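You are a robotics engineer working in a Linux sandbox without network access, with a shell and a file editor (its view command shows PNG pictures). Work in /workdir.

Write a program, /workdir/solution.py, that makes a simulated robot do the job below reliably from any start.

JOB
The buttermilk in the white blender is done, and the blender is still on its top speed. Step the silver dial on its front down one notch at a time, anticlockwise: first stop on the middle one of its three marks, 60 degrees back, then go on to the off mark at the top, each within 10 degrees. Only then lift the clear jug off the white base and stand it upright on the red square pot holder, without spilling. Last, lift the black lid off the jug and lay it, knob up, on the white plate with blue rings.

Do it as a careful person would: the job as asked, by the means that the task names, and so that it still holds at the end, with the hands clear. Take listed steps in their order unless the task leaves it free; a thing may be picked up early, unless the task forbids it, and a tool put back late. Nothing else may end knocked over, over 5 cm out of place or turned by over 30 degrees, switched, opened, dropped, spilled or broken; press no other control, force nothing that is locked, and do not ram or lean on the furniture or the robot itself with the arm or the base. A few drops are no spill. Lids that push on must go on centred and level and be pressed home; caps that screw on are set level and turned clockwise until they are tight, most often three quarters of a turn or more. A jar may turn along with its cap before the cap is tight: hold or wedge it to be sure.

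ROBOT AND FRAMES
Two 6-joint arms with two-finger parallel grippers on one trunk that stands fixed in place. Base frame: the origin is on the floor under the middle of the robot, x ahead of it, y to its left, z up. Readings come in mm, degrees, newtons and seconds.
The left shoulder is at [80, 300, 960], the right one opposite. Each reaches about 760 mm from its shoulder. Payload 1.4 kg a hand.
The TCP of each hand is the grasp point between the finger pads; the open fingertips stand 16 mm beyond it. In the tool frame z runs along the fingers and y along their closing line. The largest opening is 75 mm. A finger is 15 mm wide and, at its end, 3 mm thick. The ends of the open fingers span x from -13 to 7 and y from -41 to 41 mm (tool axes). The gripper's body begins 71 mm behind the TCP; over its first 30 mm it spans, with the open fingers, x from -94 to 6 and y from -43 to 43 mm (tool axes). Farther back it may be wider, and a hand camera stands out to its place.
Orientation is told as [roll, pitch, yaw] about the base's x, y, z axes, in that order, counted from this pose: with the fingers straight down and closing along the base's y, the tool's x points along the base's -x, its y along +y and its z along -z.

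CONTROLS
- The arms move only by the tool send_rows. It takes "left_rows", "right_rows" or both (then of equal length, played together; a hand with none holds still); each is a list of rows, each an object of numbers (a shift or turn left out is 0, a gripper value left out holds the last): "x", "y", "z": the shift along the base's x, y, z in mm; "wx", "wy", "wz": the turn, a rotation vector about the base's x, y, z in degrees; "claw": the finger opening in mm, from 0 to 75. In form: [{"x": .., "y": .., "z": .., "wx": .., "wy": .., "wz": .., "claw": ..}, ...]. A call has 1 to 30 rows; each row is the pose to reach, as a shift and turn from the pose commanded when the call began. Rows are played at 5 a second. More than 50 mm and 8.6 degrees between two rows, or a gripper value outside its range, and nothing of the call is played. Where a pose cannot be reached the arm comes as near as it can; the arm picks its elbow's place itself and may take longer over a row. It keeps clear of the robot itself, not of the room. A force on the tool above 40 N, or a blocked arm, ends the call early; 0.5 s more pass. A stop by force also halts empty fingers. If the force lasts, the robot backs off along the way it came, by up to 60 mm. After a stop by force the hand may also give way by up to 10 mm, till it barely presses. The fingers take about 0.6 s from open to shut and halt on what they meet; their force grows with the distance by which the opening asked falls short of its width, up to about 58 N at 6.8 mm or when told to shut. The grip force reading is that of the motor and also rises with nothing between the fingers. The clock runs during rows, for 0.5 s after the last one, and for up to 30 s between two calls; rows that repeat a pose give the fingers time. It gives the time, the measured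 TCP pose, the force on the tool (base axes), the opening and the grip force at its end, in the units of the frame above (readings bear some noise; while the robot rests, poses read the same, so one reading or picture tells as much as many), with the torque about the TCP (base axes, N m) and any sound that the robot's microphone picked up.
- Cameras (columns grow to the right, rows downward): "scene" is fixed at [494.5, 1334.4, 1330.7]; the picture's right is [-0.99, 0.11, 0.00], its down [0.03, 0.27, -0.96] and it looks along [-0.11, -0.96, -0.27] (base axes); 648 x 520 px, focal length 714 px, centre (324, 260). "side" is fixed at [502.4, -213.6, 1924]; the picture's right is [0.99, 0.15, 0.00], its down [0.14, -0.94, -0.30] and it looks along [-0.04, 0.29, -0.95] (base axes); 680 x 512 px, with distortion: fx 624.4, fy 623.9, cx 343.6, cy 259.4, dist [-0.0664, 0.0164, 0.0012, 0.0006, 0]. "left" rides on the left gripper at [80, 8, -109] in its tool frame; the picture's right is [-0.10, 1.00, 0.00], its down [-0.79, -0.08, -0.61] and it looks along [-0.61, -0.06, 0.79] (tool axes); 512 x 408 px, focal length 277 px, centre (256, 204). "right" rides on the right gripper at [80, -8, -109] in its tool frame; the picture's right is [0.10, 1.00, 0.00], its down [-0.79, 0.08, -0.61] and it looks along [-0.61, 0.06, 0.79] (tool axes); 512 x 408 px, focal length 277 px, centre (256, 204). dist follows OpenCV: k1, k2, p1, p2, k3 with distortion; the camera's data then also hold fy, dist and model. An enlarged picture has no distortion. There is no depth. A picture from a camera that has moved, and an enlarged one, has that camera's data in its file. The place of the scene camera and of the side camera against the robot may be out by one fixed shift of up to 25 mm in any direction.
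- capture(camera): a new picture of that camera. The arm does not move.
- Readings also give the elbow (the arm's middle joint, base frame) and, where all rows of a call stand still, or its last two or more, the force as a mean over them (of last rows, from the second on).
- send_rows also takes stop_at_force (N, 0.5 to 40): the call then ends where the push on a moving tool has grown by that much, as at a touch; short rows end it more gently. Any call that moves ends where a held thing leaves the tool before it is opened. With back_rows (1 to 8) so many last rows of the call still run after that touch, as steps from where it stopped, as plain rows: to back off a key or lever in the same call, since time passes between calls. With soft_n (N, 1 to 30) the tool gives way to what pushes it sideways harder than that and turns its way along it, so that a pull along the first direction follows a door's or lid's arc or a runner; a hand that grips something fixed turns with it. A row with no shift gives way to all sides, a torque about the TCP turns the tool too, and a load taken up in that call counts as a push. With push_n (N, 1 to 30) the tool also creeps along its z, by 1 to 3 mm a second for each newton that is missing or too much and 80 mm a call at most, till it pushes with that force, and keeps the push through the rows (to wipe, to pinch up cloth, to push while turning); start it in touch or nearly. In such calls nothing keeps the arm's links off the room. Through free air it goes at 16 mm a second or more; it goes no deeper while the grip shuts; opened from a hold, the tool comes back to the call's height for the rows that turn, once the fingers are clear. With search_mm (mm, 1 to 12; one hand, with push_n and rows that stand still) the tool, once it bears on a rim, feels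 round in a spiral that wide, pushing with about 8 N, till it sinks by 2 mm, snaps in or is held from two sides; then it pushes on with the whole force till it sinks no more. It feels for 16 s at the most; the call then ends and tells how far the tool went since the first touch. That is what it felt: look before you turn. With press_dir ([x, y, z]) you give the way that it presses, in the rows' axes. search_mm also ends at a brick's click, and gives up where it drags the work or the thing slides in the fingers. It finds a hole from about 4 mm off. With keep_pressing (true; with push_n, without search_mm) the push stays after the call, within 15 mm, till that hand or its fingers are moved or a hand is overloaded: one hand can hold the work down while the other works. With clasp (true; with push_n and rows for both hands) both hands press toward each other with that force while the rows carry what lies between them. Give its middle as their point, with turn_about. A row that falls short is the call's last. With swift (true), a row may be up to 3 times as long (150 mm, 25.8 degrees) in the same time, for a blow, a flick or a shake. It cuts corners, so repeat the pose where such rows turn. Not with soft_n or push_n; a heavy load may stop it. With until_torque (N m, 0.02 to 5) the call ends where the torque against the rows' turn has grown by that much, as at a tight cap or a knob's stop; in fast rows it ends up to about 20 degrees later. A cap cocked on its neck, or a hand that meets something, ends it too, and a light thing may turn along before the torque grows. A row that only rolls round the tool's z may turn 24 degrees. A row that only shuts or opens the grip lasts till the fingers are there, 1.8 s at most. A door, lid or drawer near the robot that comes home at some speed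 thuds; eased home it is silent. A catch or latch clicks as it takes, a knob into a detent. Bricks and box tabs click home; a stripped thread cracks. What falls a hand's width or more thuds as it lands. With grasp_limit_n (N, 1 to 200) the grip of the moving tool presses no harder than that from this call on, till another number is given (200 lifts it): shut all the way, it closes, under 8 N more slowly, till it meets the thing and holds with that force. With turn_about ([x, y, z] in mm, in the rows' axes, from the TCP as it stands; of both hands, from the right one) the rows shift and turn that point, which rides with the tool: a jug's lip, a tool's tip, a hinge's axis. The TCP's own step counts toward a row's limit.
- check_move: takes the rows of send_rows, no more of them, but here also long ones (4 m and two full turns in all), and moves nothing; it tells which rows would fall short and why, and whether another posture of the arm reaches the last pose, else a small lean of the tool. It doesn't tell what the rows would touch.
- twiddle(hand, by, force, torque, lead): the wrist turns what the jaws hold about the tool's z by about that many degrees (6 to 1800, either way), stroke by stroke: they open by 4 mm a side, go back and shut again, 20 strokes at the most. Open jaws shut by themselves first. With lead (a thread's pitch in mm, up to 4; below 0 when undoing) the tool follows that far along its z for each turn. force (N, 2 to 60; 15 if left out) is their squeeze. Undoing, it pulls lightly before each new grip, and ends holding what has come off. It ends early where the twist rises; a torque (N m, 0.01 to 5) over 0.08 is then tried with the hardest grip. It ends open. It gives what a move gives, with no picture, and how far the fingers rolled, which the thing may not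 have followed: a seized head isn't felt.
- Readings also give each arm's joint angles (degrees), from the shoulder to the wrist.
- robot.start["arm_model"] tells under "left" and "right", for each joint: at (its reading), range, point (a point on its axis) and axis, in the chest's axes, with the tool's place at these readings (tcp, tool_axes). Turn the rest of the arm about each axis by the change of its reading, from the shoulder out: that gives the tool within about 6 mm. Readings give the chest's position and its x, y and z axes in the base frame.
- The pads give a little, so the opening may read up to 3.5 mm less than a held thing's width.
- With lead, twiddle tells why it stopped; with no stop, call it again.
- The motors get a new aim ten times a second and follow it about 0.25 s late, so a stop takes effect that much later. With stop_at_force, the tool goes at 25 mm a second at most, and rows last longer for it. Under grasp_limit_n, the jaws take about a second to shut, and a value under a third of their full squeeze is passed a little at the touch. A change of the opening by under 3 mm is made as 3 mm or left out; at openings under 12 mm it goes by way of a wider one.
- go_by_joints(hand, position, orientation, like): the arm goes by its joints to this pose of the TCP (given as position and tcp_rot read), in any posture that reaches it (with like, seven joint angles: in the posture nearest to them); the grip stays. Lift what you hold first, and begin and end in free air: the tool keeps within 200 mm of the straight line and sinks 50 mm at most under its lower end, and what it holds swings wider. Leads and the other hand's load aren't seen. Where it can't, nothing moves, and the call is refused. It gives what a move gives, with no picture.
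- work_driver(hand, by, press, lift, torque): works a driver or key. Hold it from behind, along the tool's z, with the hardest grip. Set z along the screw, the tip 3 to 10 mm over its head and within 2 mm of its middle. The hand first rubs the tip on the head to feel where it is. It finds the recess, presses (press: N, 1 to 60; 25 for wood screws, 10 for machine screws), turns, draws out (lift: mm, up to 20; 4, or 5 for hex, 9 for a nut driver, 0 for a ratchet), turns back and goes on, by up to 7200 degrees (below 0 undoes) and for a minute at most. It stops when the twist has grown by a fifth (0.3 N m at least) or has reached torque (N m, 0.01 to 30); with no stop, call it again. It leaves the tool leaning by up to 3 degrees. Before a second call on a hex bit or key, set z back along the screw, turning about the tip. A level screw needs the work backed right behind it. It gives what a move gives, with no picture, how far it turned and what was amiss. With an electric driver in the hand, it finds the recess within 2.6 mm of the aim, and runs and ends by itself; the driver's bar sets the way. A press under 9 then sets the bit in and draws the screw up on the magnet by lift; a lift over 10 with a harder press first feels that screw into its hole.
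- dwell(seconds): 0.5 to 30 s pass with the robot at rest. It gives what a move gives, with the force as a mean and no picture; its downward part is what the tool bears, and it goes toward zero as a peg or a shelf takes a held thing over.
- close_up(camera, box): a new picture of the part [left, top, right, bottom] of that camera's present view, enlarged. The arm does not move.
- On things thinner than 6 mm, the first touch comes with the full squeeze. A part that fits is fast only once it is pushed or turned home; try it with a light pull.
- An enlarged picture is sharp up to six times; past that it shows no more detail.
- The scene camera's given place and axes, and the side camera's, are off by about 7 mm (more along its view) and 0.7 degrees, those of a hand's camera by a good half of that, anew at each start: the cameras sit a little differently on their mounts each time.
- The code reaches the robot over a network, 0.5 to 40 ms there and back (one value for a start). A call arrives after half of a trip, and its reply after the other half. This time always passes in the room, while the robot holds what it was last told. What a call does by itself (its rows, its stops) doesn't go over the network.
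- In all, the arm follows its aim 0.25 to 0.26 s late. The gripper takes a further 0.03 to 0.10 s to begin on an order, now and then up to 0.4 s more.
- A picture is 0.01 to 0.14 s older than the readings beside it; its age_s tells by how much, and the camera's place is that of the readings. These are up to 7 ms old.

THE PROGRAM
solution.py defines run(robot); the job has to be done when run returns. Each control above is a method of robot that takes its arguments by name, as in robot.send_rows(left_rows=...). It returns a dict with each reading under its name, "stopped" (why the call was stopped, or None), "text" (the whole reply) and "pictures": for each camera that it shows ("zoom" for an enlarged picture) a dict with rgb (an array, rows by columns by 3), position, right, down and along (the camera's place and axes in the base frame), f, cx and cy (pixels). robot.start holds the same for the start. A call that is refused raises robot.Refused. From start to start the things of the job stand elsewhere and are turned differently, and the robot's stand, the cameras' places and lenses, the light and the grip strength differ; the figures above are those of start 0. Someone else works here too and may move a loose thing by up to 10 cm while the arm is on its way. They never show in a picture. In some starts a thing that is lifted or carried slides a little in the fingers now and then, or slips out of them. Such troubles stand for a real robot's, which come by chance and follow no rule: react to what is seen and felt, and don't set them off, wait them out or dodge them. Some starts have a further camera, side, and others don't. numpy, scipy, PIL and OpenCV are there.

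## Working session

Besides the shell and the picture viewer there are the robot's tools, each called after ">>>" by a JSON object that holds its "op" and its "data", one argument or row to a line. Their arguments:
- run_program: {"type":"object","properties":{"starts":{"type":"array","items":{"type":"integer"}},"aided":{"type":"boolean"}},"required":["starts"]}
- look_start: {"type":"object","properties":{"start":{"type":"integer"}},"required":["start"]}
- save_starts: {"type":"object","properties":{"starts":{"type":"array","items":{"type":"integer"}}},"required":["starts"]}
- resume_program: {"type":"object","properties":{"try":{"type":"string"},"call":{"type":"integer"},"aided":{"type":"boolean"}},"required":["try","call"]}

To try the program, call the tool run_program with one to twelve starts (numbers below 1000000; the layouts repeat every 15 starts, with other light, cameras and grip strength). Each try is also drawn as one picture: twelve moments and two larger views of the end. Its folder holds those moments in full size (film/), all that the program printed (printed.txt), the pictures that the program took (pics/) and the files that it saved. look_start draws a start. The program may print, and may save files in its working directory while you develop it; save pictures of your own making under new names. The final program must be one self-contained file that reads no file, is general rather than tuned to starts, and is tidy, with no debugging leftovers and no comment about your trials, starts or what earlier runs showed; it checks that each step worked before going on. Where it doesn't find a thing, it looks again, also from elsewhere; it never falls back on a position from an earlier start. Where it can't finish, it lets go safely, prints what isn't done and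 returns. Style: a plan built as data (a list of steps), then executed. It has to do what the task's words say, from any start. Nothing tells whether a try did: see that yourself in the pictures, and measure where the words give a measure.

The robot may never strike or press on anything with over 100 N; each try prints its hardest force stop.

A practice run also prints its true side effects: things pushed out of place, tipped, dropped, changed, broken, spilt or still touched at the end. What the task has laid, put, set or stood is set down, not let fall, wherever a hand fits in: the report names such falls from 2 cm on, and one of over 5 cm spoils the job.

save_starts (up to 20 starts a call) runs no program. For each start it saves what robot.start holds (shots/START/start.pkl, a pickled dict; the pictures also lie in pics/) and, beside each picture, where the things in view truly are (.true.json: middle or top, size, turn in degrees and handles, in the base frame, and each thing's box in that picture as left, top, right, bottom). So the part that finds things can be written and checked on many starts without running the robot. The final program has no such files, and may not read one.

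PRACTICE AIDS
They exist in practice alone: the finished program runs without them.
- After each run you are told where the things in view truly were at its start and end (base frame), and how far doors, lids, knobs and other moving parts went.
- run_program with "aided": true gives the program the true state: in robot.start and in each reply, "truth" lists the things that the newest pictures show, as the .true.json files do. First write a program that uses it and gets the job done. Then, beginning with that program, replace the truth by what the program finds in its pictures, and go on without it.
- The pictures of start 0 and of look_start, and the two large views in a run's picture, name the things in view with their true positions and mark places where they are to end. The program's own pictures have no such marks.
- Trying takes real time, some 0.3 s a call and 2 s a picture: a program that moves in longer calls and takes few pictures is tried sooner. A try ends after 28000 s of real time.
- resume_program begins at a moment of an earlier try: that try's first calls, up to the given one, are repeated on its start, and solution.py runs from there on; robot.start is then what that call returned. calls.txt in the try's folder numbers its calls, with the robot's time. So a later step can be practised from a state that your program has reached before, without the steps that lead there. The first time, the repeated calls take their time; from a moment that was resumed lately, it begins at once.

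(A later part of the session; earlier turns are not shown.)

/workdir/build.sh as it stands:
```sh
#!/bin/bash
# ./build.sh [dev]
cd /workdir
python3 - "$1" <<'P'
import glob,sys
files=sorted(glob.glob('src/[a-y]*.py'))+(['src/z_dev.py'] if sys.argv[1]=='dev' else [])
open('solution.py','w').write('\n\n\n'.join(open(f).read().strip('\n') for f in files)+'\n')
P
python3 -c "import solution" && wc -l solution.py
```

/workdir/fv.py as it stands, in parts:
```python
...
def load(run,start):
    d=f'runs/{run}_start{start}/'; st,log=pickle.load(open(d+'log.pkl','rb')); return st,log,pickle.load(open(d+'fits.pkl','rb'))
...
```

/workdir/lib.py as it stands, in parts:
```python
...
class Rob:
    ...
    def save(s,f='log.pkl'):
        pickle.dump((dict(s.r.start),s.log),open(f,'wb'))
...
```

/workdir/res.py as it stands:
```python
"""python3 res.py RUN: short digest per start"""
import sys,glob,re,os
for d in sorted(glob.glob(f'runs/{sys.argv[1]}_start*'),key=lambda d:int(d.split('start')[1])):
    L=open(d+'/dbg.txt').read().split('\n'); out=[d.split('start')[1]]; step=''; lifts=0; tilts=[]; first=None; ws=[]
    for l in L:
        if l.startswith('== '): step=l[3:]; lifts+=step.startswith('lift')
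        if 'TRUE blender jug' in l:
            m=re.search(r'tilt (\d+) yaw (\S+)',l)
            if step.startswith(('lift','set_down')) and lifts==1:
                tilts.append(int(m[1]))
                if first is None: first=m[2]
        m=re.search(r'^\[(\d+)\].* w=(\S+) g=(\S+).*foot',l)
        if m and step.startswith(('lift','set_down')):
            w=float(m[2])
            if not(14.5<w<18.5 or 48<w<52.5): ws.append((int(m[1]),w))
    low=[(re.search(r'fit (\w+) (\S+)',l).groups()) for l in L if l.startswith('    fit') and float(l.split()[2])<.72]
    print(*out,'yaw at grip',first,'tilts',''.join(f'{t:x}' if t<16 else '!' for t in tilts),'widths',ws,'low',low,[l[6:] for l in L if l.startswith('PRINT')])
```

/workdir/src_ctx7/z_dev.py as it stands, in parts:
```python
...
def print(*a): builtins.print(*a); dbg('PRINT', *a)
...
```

```bash
cd /workdir; python3 res.py 037 | sed 's/ low .*\] \[/ [/' | cut -c1-260; awk '/== take_jug/{f=1} f' runs/037_start73/dbg.txt | grep -v "^      aim" | cut -c1-230 | head -75
```

```text
63 yaw at grip None tilts  widths [] ['Done.']
64 yaw at grip None tilts  widths [] ['Done.']
65 yaw at grip None tilts  widths [(80, 14.4), (81, 14.4), (82, 14.4), (83, 14.4), (84, 14.4), (86, 14.4), (87, 14.4)] ['Done.']
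66 yaw at grip None tilts  widths [] ['Done.']
67 yaw at grip None tilts  widths [] ['Done.']
68 yaw at grip None tilts  widths [] ['Done.']
69 yaw at grip None tilts  widths [(103, 14.4), (107, 14.4), (111, 14.4), (112, 14.4), (113, 14.4), (114, 14.4), (115, 14.4), (116, 14.4), (117, 14.4), (118, 14.4), (119, 14.4), (120, 14.4)] ['Done.']
70 yaw at grip None tilts  widths [] ['Done.']
71 yaw at grip None tilts  widths [] ['Done.']
72 yaw at grip None tilts  widths [] ['Done.']
73 yaw at grip None tilts  widths [(86, 41.2)] ['Looking again: the pot holder has been moved.', 'Looking again: the jug has come down beside its place.', 'Looking again: the jug has come down beside its place.', 'Looking again: the pot holder has been moved.'
74 yaw at grip None tilts  widths [] ['Done.']
== take_jug
[56] t=69.4 send_rows right p=[525.9, -169.1, 1084.9] r=[-1.9, -76.2, 3.5] F=[-4.0, -0.7, -0.7] w=39.7 g=0.1 q=[ 21.9  -0.3 112.8  -7.8 109.7   4.6] to_go [76.1  1.7  1.5]
[57] t=70.3 send_rows right p=[553.8, -168.1, 1082.3] r=[-5.6, -79.6, 8.0] F=[-3.9, -0.6, -1.0] w=39.7 g=0.1 q=[ 20.5   4.7 111.3 -15.2 107.9   2.3] to_go [48.2  0.7  4.1]
[58] t=71.2 send_rows right p=[577.9, -167.5, 1084.3] r=[-10.4, -83.0, 14.3] F=[-3.7, -0.3, -0.5] w=39.7 g=0.0 q=[ 18.9   9.  109.3 -21.2 105.    0.6] to_go [24.1  0.1  2.1]
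[59] t=72.1 send_rows right p=[601.9, -166.8, 1086.6] r=[-19.5, -86.5, 25.1] F=[-3.5, -1.3, -1.3] w=39.7 g=0.0 q=[ 17.3  13.5 106.9 -27.1 101.7  -0.5] to_go [ 0.1 -0.6 -0.2]
    reached miss [-0.1  0.6  0.2] lag [ 3.8 -0.1  2.2]
[60] t=72.1 capture right
    fit HANDLE_BEND 1.00 at [669.4 -61.4 965.7] moved [-1.9 -0.  -4.8] rot [-1.3 -2.   0.3] 0.2s
[61] t=73.0 send_rows right p=[613.0, -166.4, 1088.2] r=[-20.5, -87.0, 26.1] F=[-3.9, -1.0, -1.8] w=39.7 g=0.0 q=[ 16.9  15.7 104.3 -27.1 101.3  -0.5] to_go [22.  -0.6 -5.3]
[62] t=73.7 send_rows right p=[624.5, -165.5, 1085.7] r=[-26.6, -87.0, 31.8] F=[-6.1, -0.8, -1.0] w=39.7 g=0.0 q=[ 16.7  18.2 101.6 -27.1 101.5  -0.8] to_go [10.5 -1.5 -2.8]
[63] t=74.4 send_rows right p=[635.9, -167.9, 1083.8] r=[-24.3, -86.6, 29.4] F=[-5.1, -1.7, -2.1] w=39.7 g=0.0 q=[ 16.   20.4  98.6 -25.9 100.9  -0.8] to_go [-0.9  0.9 -0.9]
[64] t=75.2 send_rows right p=[635.8, -167.6, 1083.8] r=[-24.4, -86.6, 29.5] F=[-0.9, 0.2, 0.5] w=39.7 g=0.1 q=[ 16.1  20.4  98.6 -25.9 101.   -0.8] to_go [-0.8  0.6 -0.9]
    reached miss [ 0.8 -0.6  0.9] lag [ 1.4 -0.4 -3.8]
[65] t=75.2 capture right
    fit HANDLE_BEND 1.00 at [668.9 -60.1 964.1] moved [-0.5  1.3 -1.6] rot [-1.3 -2.   0.3] 0.5s
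[66] t=76.3 send_rows right p=[642.2, -167.5, 1082.2] r=[-24.1, -86.6, 29.2] F=[-6.0, -0.8, -1.3] w=39.7 g=0.1 q=[ 15.8  21.9  97.  -25.6 100.7  -0.8] to_go [48.2  2.2  1. ]
[67] t=77.0 send_rows right p=[651.0, -166.4, 1084.7] r=[-24.6, -86.7, 29.7] F=[-6.0, -1.3, -0.9] w=39.7 g=0.0 q=[ 15.7  23.6  94.1 -24.7 100.6  -0.8] to_go [39.4  1.1 -1.5]
[68] t=77.7 send_rows right p=[659.8, -167.2, 1083.1] r=[-24.2, -86.6, 29.3] F=[-9.7, -2.0, -2.2] w=39.7 g=0.0 q=[ 15.3  25.4  91.8 -24.1 100.3  -0.8] to_go [30.6  1.9  0.1]
[69] t=78.4 send_rows right p=[667.2, -165.9, 1083.5] r=[-30.1, -86.3, 35.5] F=[-8.5, -1.5, -2.4] w=39.7 g=0.0 q=[ 15.1  27.   89.1 -22.9  99.8  -1.3] to_go [23.2  0.6 -0.3]
[70] t=79.2 send_rows right p=[675.0, -166.5, 1084.1] r=[-26.0, -86.4, 31.2] F=[-5.8, -0.6, -0.9] w=39.7 g=0.0 q=[ 14.8  28.6  86.6 -21.9  99.6  -1. ] to_go [15.4  1.2 -0.9]
[71] t=79.9 send_rows right p=[682.8, -165.2, 1083.8] r=[-26.2, -86.4, 31.4] F=[-10.3, -1.9, -2.0] w=39.7 g=0.1 q=[ 14.8  30.4  84.  -21.2  99.5  -1. ] to_go [ 7.6 -0.1 -0.6]
[72] t=80.6 send_rows right p=[689.2, -165.2, 1082.4] r=[-22.3, -86.7, 27.5] F=[-8.4, -1.5, -1.9] w=39.7 g=0.1 q=[ 14.5  31.9  82.1 -20.9  99.3  -0.8] to_go [ 1.2 -0.1  0.8]
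[73] t=81.3 send_rows right p=[689.3, -165.1, 1082.3] r=[-22.4, -86.3, 28.1] F=[-6.7, -1.4, -1.3] w=39.7 g=0.0 q=[ 14.4  31.9  81.8 -20.2  98.8  -0.9] to_go [ 1.1 -0.2  0.9]
    reached miss [-1.1  0.2 -0.9] lag [ 4.5 -0.7 -2.3]
[74] t=82.6 send_rows right p=[689.9, -164.4, 1081.4] r=[-27.3, -86.0, 33.2] F=[-7.6, -1.5, 0.7] w=15.3 g=50.1 q=[ 14.4  32.1  81.7 -20.2  98.6  -1.3]
== lift
[75] t=83.4 go_by_joints right p=[689.9, -164.9, 1084.7] r=[-27.6, -86.6, 33.6] F=[0.1, 0.7, -3.9] w=15.3 g=50.2 q=[ 14.4  31.9  81.7 -20.6  98.5  -1.1] foot=[669.8 -60.  967.8]
[76] t=84.1 go_by_joints right p=[690.1, -166.8, 1086.6] r=[-11.7, -87.4, 17.8] F=[6.6, 1.1, -5.0] w=15.3 g=49.5 q=[ 14.   31.7  81.9 -21.   98.   -0.2] foot=[670.6 -59.7 971.6]
[77] t=84.9 go_by_joints right p=[690.1, -166.9, 1090.8] r=[-1.4, -86.1, 7.3] F=[-3.7, -0.6, -11.5] w=15.3 g=50.8 q=[ 14.   31.6  79.8 -17.5  98.1   0.5] foot=[668.2 -59.1 976.8]
[78] t=85.7 go_by_joints right p=[692.3, -166.8, 1115.5] r=[-0.7, -86.5, 6.5] F=[-4.1, -0.4, -13.9] w=15.3 g=50.2 q=[ 14.   31.6  74.6 -12.6  98.1   0.5] foot=[ 671.4  -58.8 1001.5]
[79] t=86.4 go_by_joints right p=[692.2, -167.2, 1142.1] r=[0.5, -86.8, 5.4] F=[-10.3, -1.9, -14.3] w=15.3 g=50.0 q=[13.9 31.5 68.9 -7.1 98.   0.5] foot=[ 671.7  -59.  1028.2]
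[80] t=86.4 capture right
    fit HELD_JUG 0.61 at [ 670.9 -169.6 1139.3] moved [ 3.1 -1.4 -3.6] rot [ 0.7 -4.   1.3] 0.6s
[81] t=88.1 go_by_joints right p=[680.5, -153.6, 1138.1] r=[-1.2, -85.8, 8.4] F=[16.0, 5.2, -6.0] w=15.3 g=49.8 q=[15.4 29.6 71.9 -7.2 98.2  0.5] foot=[ 655.6  -46.4 1024.2]
[82] t=88.8 go_by_joints right p=[664.3, -136.6, 1140.8] r=[-0.3, -85.7, 9.3] F=[12.5, 4.0, -5.2] w=15.3 g=50.3 q=[17.3 26.7 75.5 -7.9 98.4  0.6] foot=[ 635.8  -30.1 1027. ]
[83] t=89.6 go_by_joints right p=[648.4, -120.2, 1139.1] r=[0.1, -85.4, 10.7] F=[14.8, 4.0, -4.5] w=15.3 g=49.8 q=[19.2 24.3 79.1 -8.7 98.3  0.7] foot=[ 616.   -14.7 1025.4]
[84] t=90.3 go_by_joints right p=[633.1, -103.0, 1141.5] r=[-0.2, -85.6, 12.8] F=[9.9, 4.5, -6.3] w=15.3 g=50.0 q=[21.3 22.  81.9 -9.4 98.7  0.7] foot=[ 597.8    1.4 1027.7]
[85] t=91.1 go_by_joints right p=[616.7, -85.5, 1142.4] r=[-0.5, -85.5, 15.1] F=[11.9, 6.4, -5.5] w=15.3 g=50.1 q=[23.5 19.8 84.6 -9.9 98.8  0.7] foot=[ 577.6   17.5 1028.6]
[86] t=91.8 go_by_joints right p=[599.6, -63.4, 1153.4] r=[28.2, -87.0, -10.9] F=[6.2, 3.2, -7.9] w=41.2 g=8.7 q=[ 26.   17.7  86.8 -11.8  98.7   1.8] foot=[ 558.4   41.5 1042.1]
[87] t=93.3 dwell  heard: thud
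[88] t=94.1 go_by_joints right p=[584.7, -47.9, 1150.1] r=[45.8, -85.0, -27.3] F=[7.5, 3.6, -5.7] w=16.8 g=49.7 q=[ 28.1  16.3  88.6 -11.4  99.4   4.1] foot=[ 538.5   59.6 1043.3]
[89] t=94.8 go_by_joints right p=[567.8, -30.2, 1152.2] r=[48.4, -84.8, -27.8] F=[9.2, 5.6, -4.5] w=16.8 g=49.7 q=[ 30.5  14.7  90.2 -11.4  99.8   4.5] foot=[ 517.6   76.1 1046. ]
[90] t=95.6 go_by_joints right p=[552.7, -13.1, 1150.5] r=[44.5, -84.7, -22.3] F=[6.8, 4.5, -6.9] w=16.8 g=49.8 q=[ 32.9  13.7  91.4 -11.3 100.5   4.5] foot=[ 499.1   91.2 1044. ]
[91] t=96.3 go_by_joints right p=[537.0, 3.9, 1152.7] r=[48.4, -84.7, -24.2] F=[3.5, 2.8, -7.8] w=16.8 g=49.6 q=[ 35.4  12.7  92.5 -11.6 101.1   4.6] foot=[ 480.1  106.9 1046.7]
[92] t=97.1 go_by_joints right p=[521.2, 22.2, 1155.1] r=[49.6, -84.9, -23.7] F=[6.2, 4.4, -7.5] w=16.8 g=49.2 q=[ 38.2  12.1  92.9 -11.6 102.1   4.6] foot=[ 461.7  123.5 1048.9]
== set_down
[93] t=97.1 close_up left
    fit POT_HOLDER 0.98 at [464.6 109.7 797.4] moved [-0.2 -0.   0. ] rot [ 0.6  0.6 -1.1] 0.6s
[94] t=98.2 go_by_joints right p=[518.9, 21.9, 1131.2] r=[45.3, -84.7, -19.3] F=[8.6, 7.5, -5.1] w=16.8 g=50.3 q=[ 38.3  12.1  98.  -16.2 102.1   4.6] foot=[ 458.5  122.5 1024.8]
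[95] t=99.0 go_by_joints right p=[517.7, 21.1, 1116.1] r=[52.3, -85.1, -26.3] F=[2.4, 0.1, -5.8] w=16.8 g=50.3 q=[ 38.3  12.1 102.  -21.1 102.1   4.6] foot=[ 458.5  122.5 1009.8]
[96] t=99.8 go_by_joints right p=[515.8, 19.9, 1103.5] r=[63.6, -85.4, -37.5] F=[2.6, 1.4, -4.1] w=16.8 g=49.8 q=[ 38.3  12.2 105.8 -25.9 102.1   4.6] foot=[457.9 122.5 997.6]
[97] t=100.5 go_by_joints right p=[516.8, 19.5, 1079.1] r=[60.8, -85.3, -34.8] F=[-0.5, -0.4, -5.7] w=16.8 g=49.9 q=[ 38.2  13.9 109.3 -30.8 102.1   4.6] foot=[458.7 121.9 973.2]
[98] t=101.3 go_by_joints right p=[517.1, 20.3, 1059.0] r=[65.1, -85.4, -39.1] F=[0.2, 0.4, -4.5] w=16.8 g=49.4 q=[ 38.3  15.7 112.2 -35.9 102.1   4.6] foot=[459.5 123.1 953.2]
[99] t=102.3 dwell 
[100] t=102.3 capture right
    fit HELD_JUG 0.17 at [ 492.7   11.6 1059.5] moved [-1.8  0.8  0.1] rot [ 2.5 -3.5 20.9] 0.7s
    fit HELD_JUG 0.66 at [ 484.5    8.7 1024.9] moved  rot [ 25.   -2.3 -46.3] 3.8s
    REHANG lean [ 21.4 -11.7   0. ] |24| place [584.2 120.3 941.1] tcp in jug [ 10.2 -65.1 136.3] pivot [26.4 48.3 18.4]
[101] t=102.3 close_up left
    fit COLLAR 0.39 at [605.3 145.9 964.2] moved [18.4 33.2 15.3] rot [ 24.4  -3.9 -47. ] 0.7s
    fit COLLAR 0.49 at [582.1 148.8 997.5] moved [-20.   30.5  29.7] rot [ 43.1   1.6 -41.1] 0.4s
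    fit COLLAR 0.47 at [568.1 139.7 925. ] moved [-1.1 34.2 -8.2] rot [ 18.1   8.9 -46.6] 0.5s
    fit COLLAR 0.52 at [ 609.3   92.6 1013.2] moved [ -5.  -29.6  24.1] rot [ 48.5 -24.4 -45.2] 0.3s
    fit COLLAR 0.42 at [580.  117.9 913.1] moved [30.8 20.9 -7.9] rot [ 14.4  12.4 -48.1] 0.3s
    fit POT_HOLDER 0.97 at [464.3 110.3 797.4] moved [-0.3  0.6  0. ] rot [ 0.6  0.6 -1.5] 0.2s
[102] t=107.7 go_by_joints right p=[503.0, 22.4, 1048.7] r=[77.0, -88.5, -51.0] F=[6.2, 4.7, -9.7] w=16.8 g=49.6 q=[ 40.2  15.3 117.  -42.  104.2   1.5] foot=[575.8 118.8 931.1]
[103] t=108.4 go_by_joints right p=[482.4, 22.8, 1043.8] r=[97.6, -88.5, -71.5] F=[8.0, 6.8, -10.4] w=16.8 g=50.5 q=[ 42.3  13.  121.8 -45.1 106.3   1.4] foot=[556.  119.9 927.3]
[104] t=109.2 go_by_joints right p=[460.5, 23.7, 1032.5] r=[87.7, -88.5, -61.6] F=[4.2, 3.4, -7.7] w=16.8 g=50.1 q=[ 44.8  11.4 126.7 -48.  108.6   1.5] foot=[533.6 120.6 915.5]
[105] t=110.0 go_by_joints right p=[440.5, 24.9, 1024.9] r=[100.4, -88.1, -74.3] F=[5.7, 4.9, -10.2] w=16.8 g=50.1 q=[ 47.2  10.1 130.9 -51.3 111.1   1.8] foot=[514.  122.8 909. ]
[106] t=110.7 go_by_joints right p=[420.9, 25.6, 1023.5] r=[122.9, -86.9, -97.1] F=[7.3, 6.6, -10.5] w=16.8 g=49.9 q=[ 50.    8.6 134.8 -55.2 114.2   1.8] foot=[496.7 125.6 910.9]
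[107] t=111.5 go_by_joints right p=[401.2, 26.2, 1021.7] r=[132.0, -85.5, -106.3] F=[2.9, 2.7, -5.9] w=16.8 g=50.0 q=[ 52.8   7.5 138.4 -59.3 117.2   1.8] foot=[478.9 128.4 912.5]
[108] t=112.5 dwell 
[109] t=112.5 capture right
    fit HELD_JUG 0.57 at [367.3  14.5 983.9] moved [-3.6 -1.5 -0.8] rot [ 28.8  -6.1 -43.9] 0.8s
[110] t=112.5 close_up left
```

View /workdir/runs/037_start73/film.png

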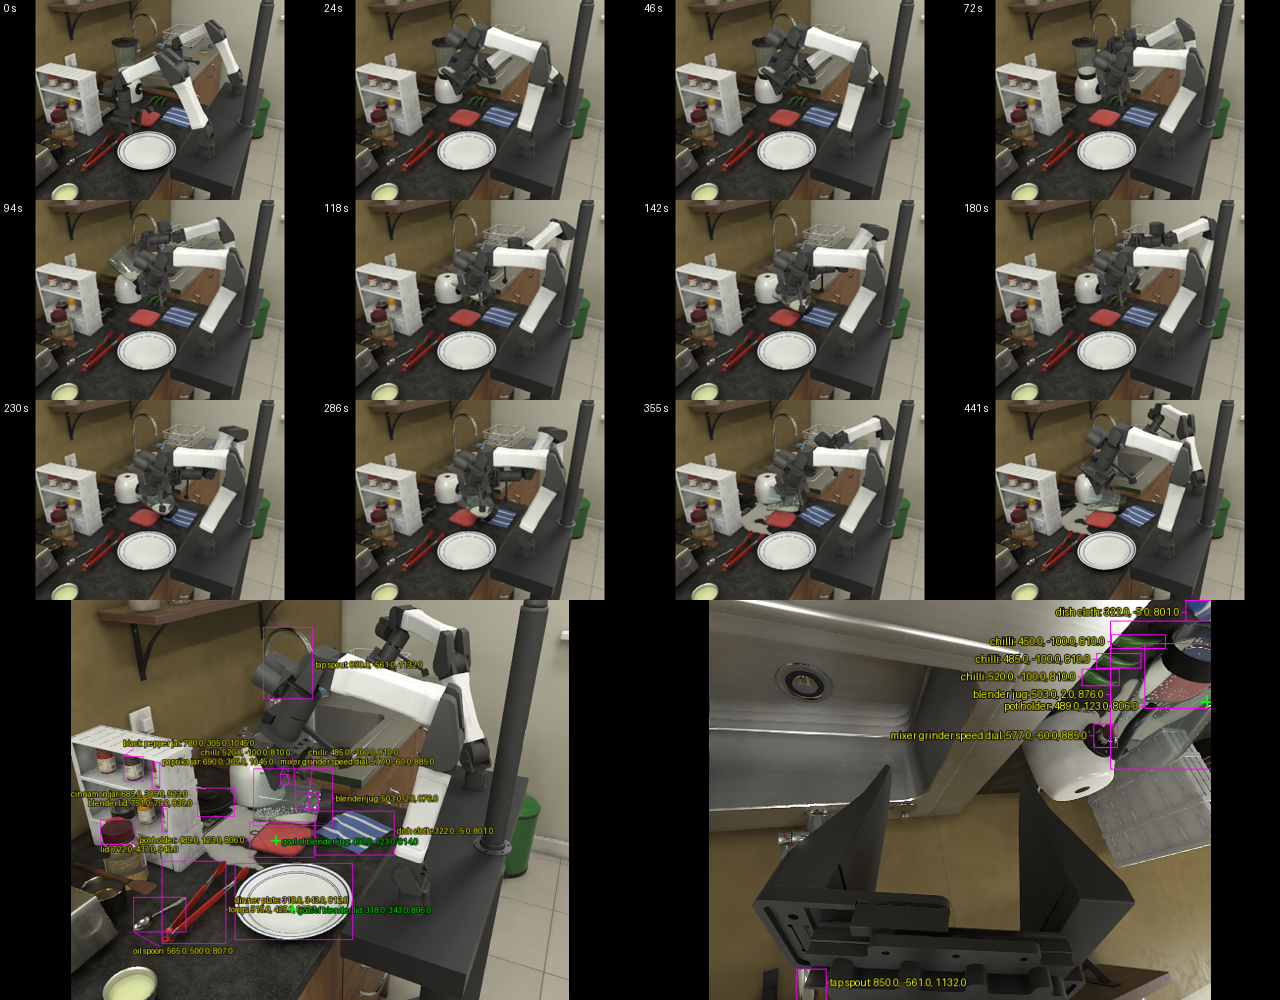

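```bash
cd /workdir; cat x5.py xb.sh; cat ih.py fv.py
```

```text
# ---- experiment: wedged grasp under a weak grip
def truth_jug(r):
    tr = r.get('truth'); T = {t['name']: t for t in (tr['things'] if isinstance(tr, dict) else tr or [])}
    if 'blender jug' not in T or 'blender lid' not in T or not T['blender jug'].get('handles'): return None
    c = np.array(T['blender jug']['centre']); L = np.array(T['blender lid']['centre']) - c; H = np.array(T['blender jug']['handles'][0]) - c
    a = unit(L + 25 / 83 * H); h = H - 24 * a; h = unit(h - (h @ a) * a)
    return Pose(c - 103 * a - 25 * h, np.array([np.cross(-h, a), -h, a]).T)
def report(job, tag):
    a = job.right; g = truth_jug(a.robot.capture(camera='right'))
    if g is None: dbg('X', tag, 'unseen'); return 0
    s = stood_up(g, 50)
    dbg(f"X {tag} [{len(_LOG)}] lean {np.round(lean_of(g)[:2])} yaw {heading(s.turn[:,0]):.0f} foot {np.round(s.place)} w {a.opening} g {a.readings['right_finger_force']} rot {np.round(rotation_vector(a.pose.turn @ tool_turn(0,-85,5).T))}")
    return np.linalg.norm(lean_of(g))
def trial(job, depth, roll, force, yaw, dz):
    arm = job.right; job.find_jug(); dbg('X ---', depth, roll, force, yaw, dz)
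    def grasp(dist): return Pose(job.jug.at(HANDLE_GRIP + UP * dz + yawed(yaw) @ (depth - dist, 0, 0)), job.jug.turn @ tool_turn(0, -85, yaw))
    arm.reach(grasp(66 + depth))
    job.jug = sight(arm.look(), "handle", HANDLE_BEND, job.jug, (4, 18, 18), (1, 0.5, 0), 3)
    arm.reach(grasp(31 + depth), 12)
    job.jug = sight(arm.look(), "handle", HANDLE_BEND, job.jug, (3, 8, 8), (0, 0, 0), 2)
    def rolled(d, r):
        b = 13.2 + (16 + d) * .682; g = grasp(depth - d)
        return g.swung(g.at((6.5 - b / 2, 0, -d)), g.turn[:, 2] * r), 17.4 / np.cos(np.radians(r)) + b * np.tan(np.radians(r))
    arm.reach(rolled(min(depth, 20), 0)[0], 10)
    if roll:
        arm.reach(rolled(depth, roll * .45)[0], 8); report(job, 'half')
        arm.move(arm.aim, rolled(depth, roll)[1]); arm.reach(rolled(depth, roll)[0], 8)
    else: arm.reach(rolled(depth, 0)[0], 8)
    report(job, 'in')
    arm.play([arm.aim] * 4, 0, grasp_limit_n=force); report(job, 'grip')
    real = Arm.grip; Arm.grip = lambda *a: None
    c = job.carry = JugCarry(arm, job.jug); Arm.grip = real
    c.cargo = c.cargo._replace(width=arm.opening, claw=min(75, rolled(depth, roll)[1] + 4) if roll else 38); c.inspect = lambda: None
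    c.take_weight(); base = c.pose.place
    for h in (20, 45, 70):
        c.go(base + UP * h)
        if report(job, f'up{h}') > 24: break
    else:
        for d in ((-25, 0, 70), (0, 0, 95), (-25, 20, 70), (0, 0, 70)): c.bear(upright(base + d - UP * c.lag))
        report(job, 'shaken')
    c.go(base + UP * 25); c.land(); report(job, 'landed')
    job.leave(c.let_go()); report(job, 'open')
    if roll:
        arm.move(rolled(20, roll * .5)[0], pace=8); arm.move(rolled(-20, 0)[0], 38, pace=12)
    arm.back_off(); job.jug = None
    if report(job, 'clear') > 10: raise Trouble('leaning')
def trials(job):
    for v in VARIANTS_: trial(job, *v)
PLAN = [('x', [(_traced(s[0]), *s[1:]) for s in [(Job.rest, 'left', 'right'), (Job.find_blender,), (trials,)]])]
def accomplish(job, steps): return attempt(job, steps)
#!/bin/bash
# ./xb.sh file 'sed expr'
./build.sh dev >/dev/null; sed "$2" $1 >> solution.py; python3 -c "import solution"
from fv import *
import glob,re
def true_jug(r):
    tr=r.get('truth'); T={t['name']:t for t in (tr['things'] if isinstance(tr,dict) else tr or [])}
    if 'blender jug' not in T or 'blender lid' not in T or not T['blender jug'].get('handles'): return None
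    c=np.array(T['blender jug']['centre']); L=np.array(T['blender lid']['centre'])-c; H=np.array(T['blender jug']['handles'][0])-c
    a=unit(L+25/83*H); h=H-24*a; h=unit(h-(h@a)*a)
    return Pose(c-103*a-25*h,np.array([np.cross(-h,a),-h,a]).T)
def snaps(run,start):
    st,log,fits=load(run,start); last=dict(st); err=[f['error'] for f in fits if f['name'].startswith('HANDLE')][0]
    ln=Lens(st['pictures']['right'],toolpose(st,'right')); ln.error=err; out=[]; jug=None
    for i,(n,step,kw,r) in enumerate(log):
        if 'right_position' in r: last.update(r)
        for f in fits:
            if f['call']==i+1 and f['name'].startswith('HANDLE'): jug=Pose(*f['pose']); hang=None
        if n=='capture' and kw['camera']=='right' and last['right_finger_force']>20 and jug is not None:
            tool=toolpose(last,'right'); v=View(r['pictures']['right'],tool,ln,last['right_grip_width']); v.rgb=r['pictures']['right']['rgb']
            if hang is None: hang=Pose(tool.own(jug.place),tool.turn.T@jug.turn)
            v.call=i+1; v.true=true_jug(r); v.hang=hang; v.start=start; out.append(v)
    return out
def lifted(shape,h): return [p._replace(points=p.points+h*UP,keep=None) for p in shape]
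def tilt(p): return np.degrees(np.arccos(np.clip(p.turn[2,2],-1,1)))
"""python3 fv.py RUN START calls|names cols scale : overlay of logged fits -> v/a.png"""
from dv import *
def load(run,start):
    d=f'runs/{run}_start{start}/'; st,log=pickle.load(open(d+'log.pkl','rb')); return st,log,pickle.load(open(d+'fits.pkl','rb'))
def view_of(st,log,f):
    name,step,kw,r=log[f['call']-1]; h=kw['camera']; pic=list(r['pictures'].values())[0]
    ln=Lens(st['pictures'][h],toolpose(st,h)); ln.error=f['error']; v=View(pic,Pose(*f['tool']),ln,f['opening']); v.rgb=pic['rgb']; v.reply=r; v.pic=pic; v.hand=h; return v
def true_of(v,name):
    tr=v.reply.get('truth')
    for t in (tr['things'] if isinstance(tr,dict) else tr or []):
        if t['name']==name: return t
def overlay(st,log,fits,call,s=1.25,label=''):
    fs=[f for f in fits if f['call']==call and f['name']!='TIPS']; v=view_of(st,log,fs[0])
    im=draw(v,[(globals()[f['name']],Pose(*f['pose'])) for f in fs],s)
    cv2.putText(im,f"{label} {call} "+' '.join(f"{f['name']} {f['support']:.2f}" for f in fs),(4,16),0,.5,(0,255,0),1); return im
if __name__=='__main__':
    ims=[]
    for start in sys.argv[2].split(','):
        st,log,fits=load(sys.argv[1],start); calls=[]
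        for k in sys.argv[3].split(','):
            if k.isdigit(): calls.append(int(k))
            else:
                n,_,i=k.partition(':'); c=sorted({f['call'] for f in fits if f['name']==n}); calls+=c if not i else ([c[int(i)]] if -len(c)<=int(i)<len(c) else [])
        ims+=[overlay(st,log,fits,c,float(sys.argv[5]),start) for c in calls]
    mont(ims,int(sys.argv[4]),'v/a.png',1)
```

```bash
cd /workdir && grep -lE "^\[[0-9]+\].* g=([0-9]|1[0-9]|2[0-9])\.[0-9] .*foot" runs/0[23]*_start*/dbg.txt | while read f; do awk -v f=$f '/^== /{s=$2} /foot=/ && (s=="lift"||s=="set_down"){match($0,/ w=[0-9.]+ g=[0-9.]+/); x=substr($0,RSTART,RLENGTH); split(x,a,/[= ]/); if(a[5]<35) printf "%s %s %s %s;", $1,$2,$4,x; } END{print " <" f}' $f; done | cut -c1-260 | grep -v "^ <"; awk '/== lift/{f=1} f' runs/037_start65/dbg.txt | grep -E "HELD|REHANG|==" | head -20 | cut -c1-200
```

```text
[76] t=90.2 right  w=37.1 g=4.4; <runs/025_start41/dbg.txt
[83] t=92.2 right  w=40.3 g=1.9; <runs/025_start43/dbg.txt
[76] t=82.4 right  w=38.5 g=2.9;[82] t=88.7 right  w=19.4 g=4.7; <runs/027_start23/dbg.txt
[37] t=40.0 right  w=33.1 g=10.1; <runs/030_start23/dbg.txt
[52] t=54.9 right  w=38.2 g=0.0;[98] t=93.8 right  w=38.0 g=0.2;[140] t=130.9 right  w=38.2 g=0.1; <runs/030_start41/dbg.txt
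[49] t=52.9 right  w=37.6 g=0.0;[93] t=91.4 right  w=38.2 g=0.0;[136] t=130.5 right  w=38.2 g=0.1; <runs/030_start43/dbg.txt
[37] t=40.0 right  w=33.1 g=10.1;[92] t=94.7 right  w=15.2 g=13.1;[93] t=95.5 right  w=15.2 g=12.8;[94] t=96.2 right  w=15.2 g=13.2;[95] t=97.0 right  w=15.1 g=12.6; <runs/031_start23/dbg.txt
[156] t=144.1 left  w=61.7 g=0.2; <runs/033_start51/dbg.txt
[150] t=147.2 left  w=61.7 g=0.1; <runs/033_start52/dbg.txt
[152] t=146.3 left  w=61.7 g=0.0; <runs/033_start62/dbg.txt
[154] t=149.1 left  w=61.8 g=0.0; <runs/034_start53/dbg.txt
[159] t=154.8 left  w=61.6 g=0.0; <runs/034_start57/dbg.txt
[161] t=157.8 left  w=62.2 g=0.0; <runs/034_start62/dbg.txt
[73] t=89.4 right  w=34.2 g=10.0;[85] t=103.1 right  w=27.1 g=9.9; <runs/035_start41/dbg.txt
[130] t=131.9 right  w=17.9 g=11.2;[131] t=132.8 right  w=17.9 g=11.8;[132] t=133.6 right  w=17.9 g=11.4;[133] t=134.4 right  w=18.0 g=11.4;[134] t=135.2 right  w=17.9 g=11.3;[135] t=136.0 right  w=18.0 g=11.4;[136] t=136.8 right  w=18.0 g=11.9;[137] t=137.6 r
[86] t=91.8 right  w=41.2 g=8.7; <runs/037_start73/dbg.txt
== lift
    fit HELD_JUG 0.51 at [ 731.3 -167.8 1117.2] moved [ 3.8  2.8 -2.2] rot [ 0.5 -0.3 -0.4] 0.5s
== set_down
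    fit HELD_JUG 0.20 at [ 546.2    6.8 1025.5] moved [-0.7  1.7 -0.8] rot [ 0.1  4.4 18.7] 0.5s
    fit HELD_JUG 0.79 at [ 557.5    8.5 1013.2] moved  rot [-44.8  43.9 -57.8] 4.7s
    REHANG lean [-14.1  58.1   0. ] |60| place [482.2  14.1 820.5] tcp in jug [  -3.6 -109.8  133.4] pivot [-188.2  -45.7  -70.3]
    REHANG lean [-13.3  50.5   0. ] |52| place [509.   17.3 817.3] tcp in jug [  -3.6 -109.8  133.4] pivot [-161.4  -42.5  -73.5]
    fit HELD_JUG 0.85 at [ 585.5  122.2 1076.1] moved [-0.9 -0.6 -0.9] rot [-45.3  39.9 -59.6] 0.7s
    REHANG lean [-16.4  46.    0. ] |49| place [553.9 119.6 880.1] tcp in jug [  -3.6 -109.8  133.4] pivot [-146.1  -52.1  -74.6]
    fit HELD_JUG 0.83 at [ 589.1  121.9 1019.1] moved [ 0.9 -0.1  0.5] rot [-41.4  40.3 -59.4] 1.0s
    REHANG lean [-16.3  42.3   0. ] |45| place [568.4 120.  823.2] tcp in jug [  -3.6 -109.8  133.4] pivot [-132.7  -51.1  -74. ]
    REHANG lean [-14.7  38.1   0. ] |41| place [596.1 138.6 821.7] tcp in jug [  -3.6 -109.8  133.4] pivot [-117.6  -45.3  -72. ]
    REHANG lean [-13.   33.9   0. ] |36| place [590.3 129.5 827.4] tcp in jug [  -3.6 -109.8  133.4] pivot [-102.8  -39.5  -68.8]
    REHANG lean [-11.4  29.7   0. ] |32| place [597.  132.7 831.9] tcp in jug [  -3.6 -109.8  133.4] pivot [-88.2 -33.9 -64.3]
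    REHANG lean [-9.8 25.6  0. ] |27| place [598.  134.4 837.5] tcp in jug [  -3.6 -109.8  133.4] pivot [-74.  -28.5 -58.6]
    REHANG lean [-8.2 21.4  0. ] |23| place [599.3 134.3 843. ] tcp in jug [  -3.6 -109.8  133.4] pivot [-60.2 -23.2 -51.7]
    REHANG lean [-6.6 17.2  0. ] |18| place [600.  133.5 849.4] tcp in jug [  -3.6 -109.8  133.4] pivot [-47.  -18.1 -43.7]
    REHANG lean [-5. 13.  0.] |14| place [601.5 133.8 855.6] tcp in jug [  -3.6 -109.8  133.4] pivot [-34.4 -13.2 -34.6]
    REHANG lean [-3.4  8.8  0. ] |9| place [602.6 134.2 863.1] tcp in jug [  -3.6 -109.8  133.4] pivot [-22.5  -8.7 -24.5]
    REHANG lean [-1.8  4.7  0. ] |5| place [602.5 135.1 870.3] tcp in jug [  -3.6 -109.8  133.4] pivot [-11.4  -4.4 -13.4]
```

```bash
cd /workdir; python3 - <<'P'
from fv import *
st,log,fits=load('037','64')
ims=[]
for i,(n,step,kw,r) in enumerate(log):
    if n=='capture' and kw['camera']=='right' and step in('take_jug','lift'):
        print(i+1,step); ims.append(cv2.resize(r['pictures']['right']['rgb'],None,fx=1.25,fy=1.25))
ims=ims[:3]+[cv2.resize(st['pictures']['right']['rgb'],None,fx=1.25,fy=1.25)]
ims=[(255*(im/255.)**.6).astype(np.uint8) for im in ims]
from PIL import Image
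Image.fromarray(np.vstack([np.hstack(ims[:2]),np.hstack(ims[2:4])])).save('v/a.png')
P
ls runs/037_start64/film runs/036_start*/film; cat runs/036_start*/dbg.txt | grep -E "^X|PRINT"
```

```text
57 take_jug
62 take_jug
79 lift
runs/036_start51/film:
00_0s.png
01_5s.png
02_5s.png
03_13s.png
04_19s.png
05_19s.png
06_24s.png
07_24s.png
08_30s.png
09_35s.png
10_35s.png
11_39s.png

runs/037_start64/film:
00_0s.png
01_16s.png
02_27s.png
03_46s.png
04_59s.png
05_75s.png
06_86s.png
07_103s.png
08_116s.png
09_141s.png
10_156s.png
11_181s.png
X --- 25 33 8 5 0
X half [26] lean [-1.  1.] yaw 4 foot [671. -65. 948.] w 38.0 g 0.0 rot [16. -0. -2.]
X in [33] lean [-2.  2.] yaw 6 foot [674. -62. 947.] w 46.9 g 0.1 rot [34.  1. -3.]
X grip [35] lean [-0.  1.] yaw 6 foot [675. -60. 949.] w 43.0 g 8.1 rot [33.  1. -3.]
X up20 [39] lean [-1.  4.] yaw 7 foot [670. -63. 948.] w 44.8 g 11.9 rot [36.  1. -3.]
X up45 [43] lean [-8. 21.] yaw -16 foot [687. -74. 943.] w 46.6 g 0.0 rot [40. -2. -1.]
PRINT Trouble: the right arm stopped: stopped (right hand): the held thing left the tool; the commanded pose is now the measured one.
PRINT Not done: x.
```

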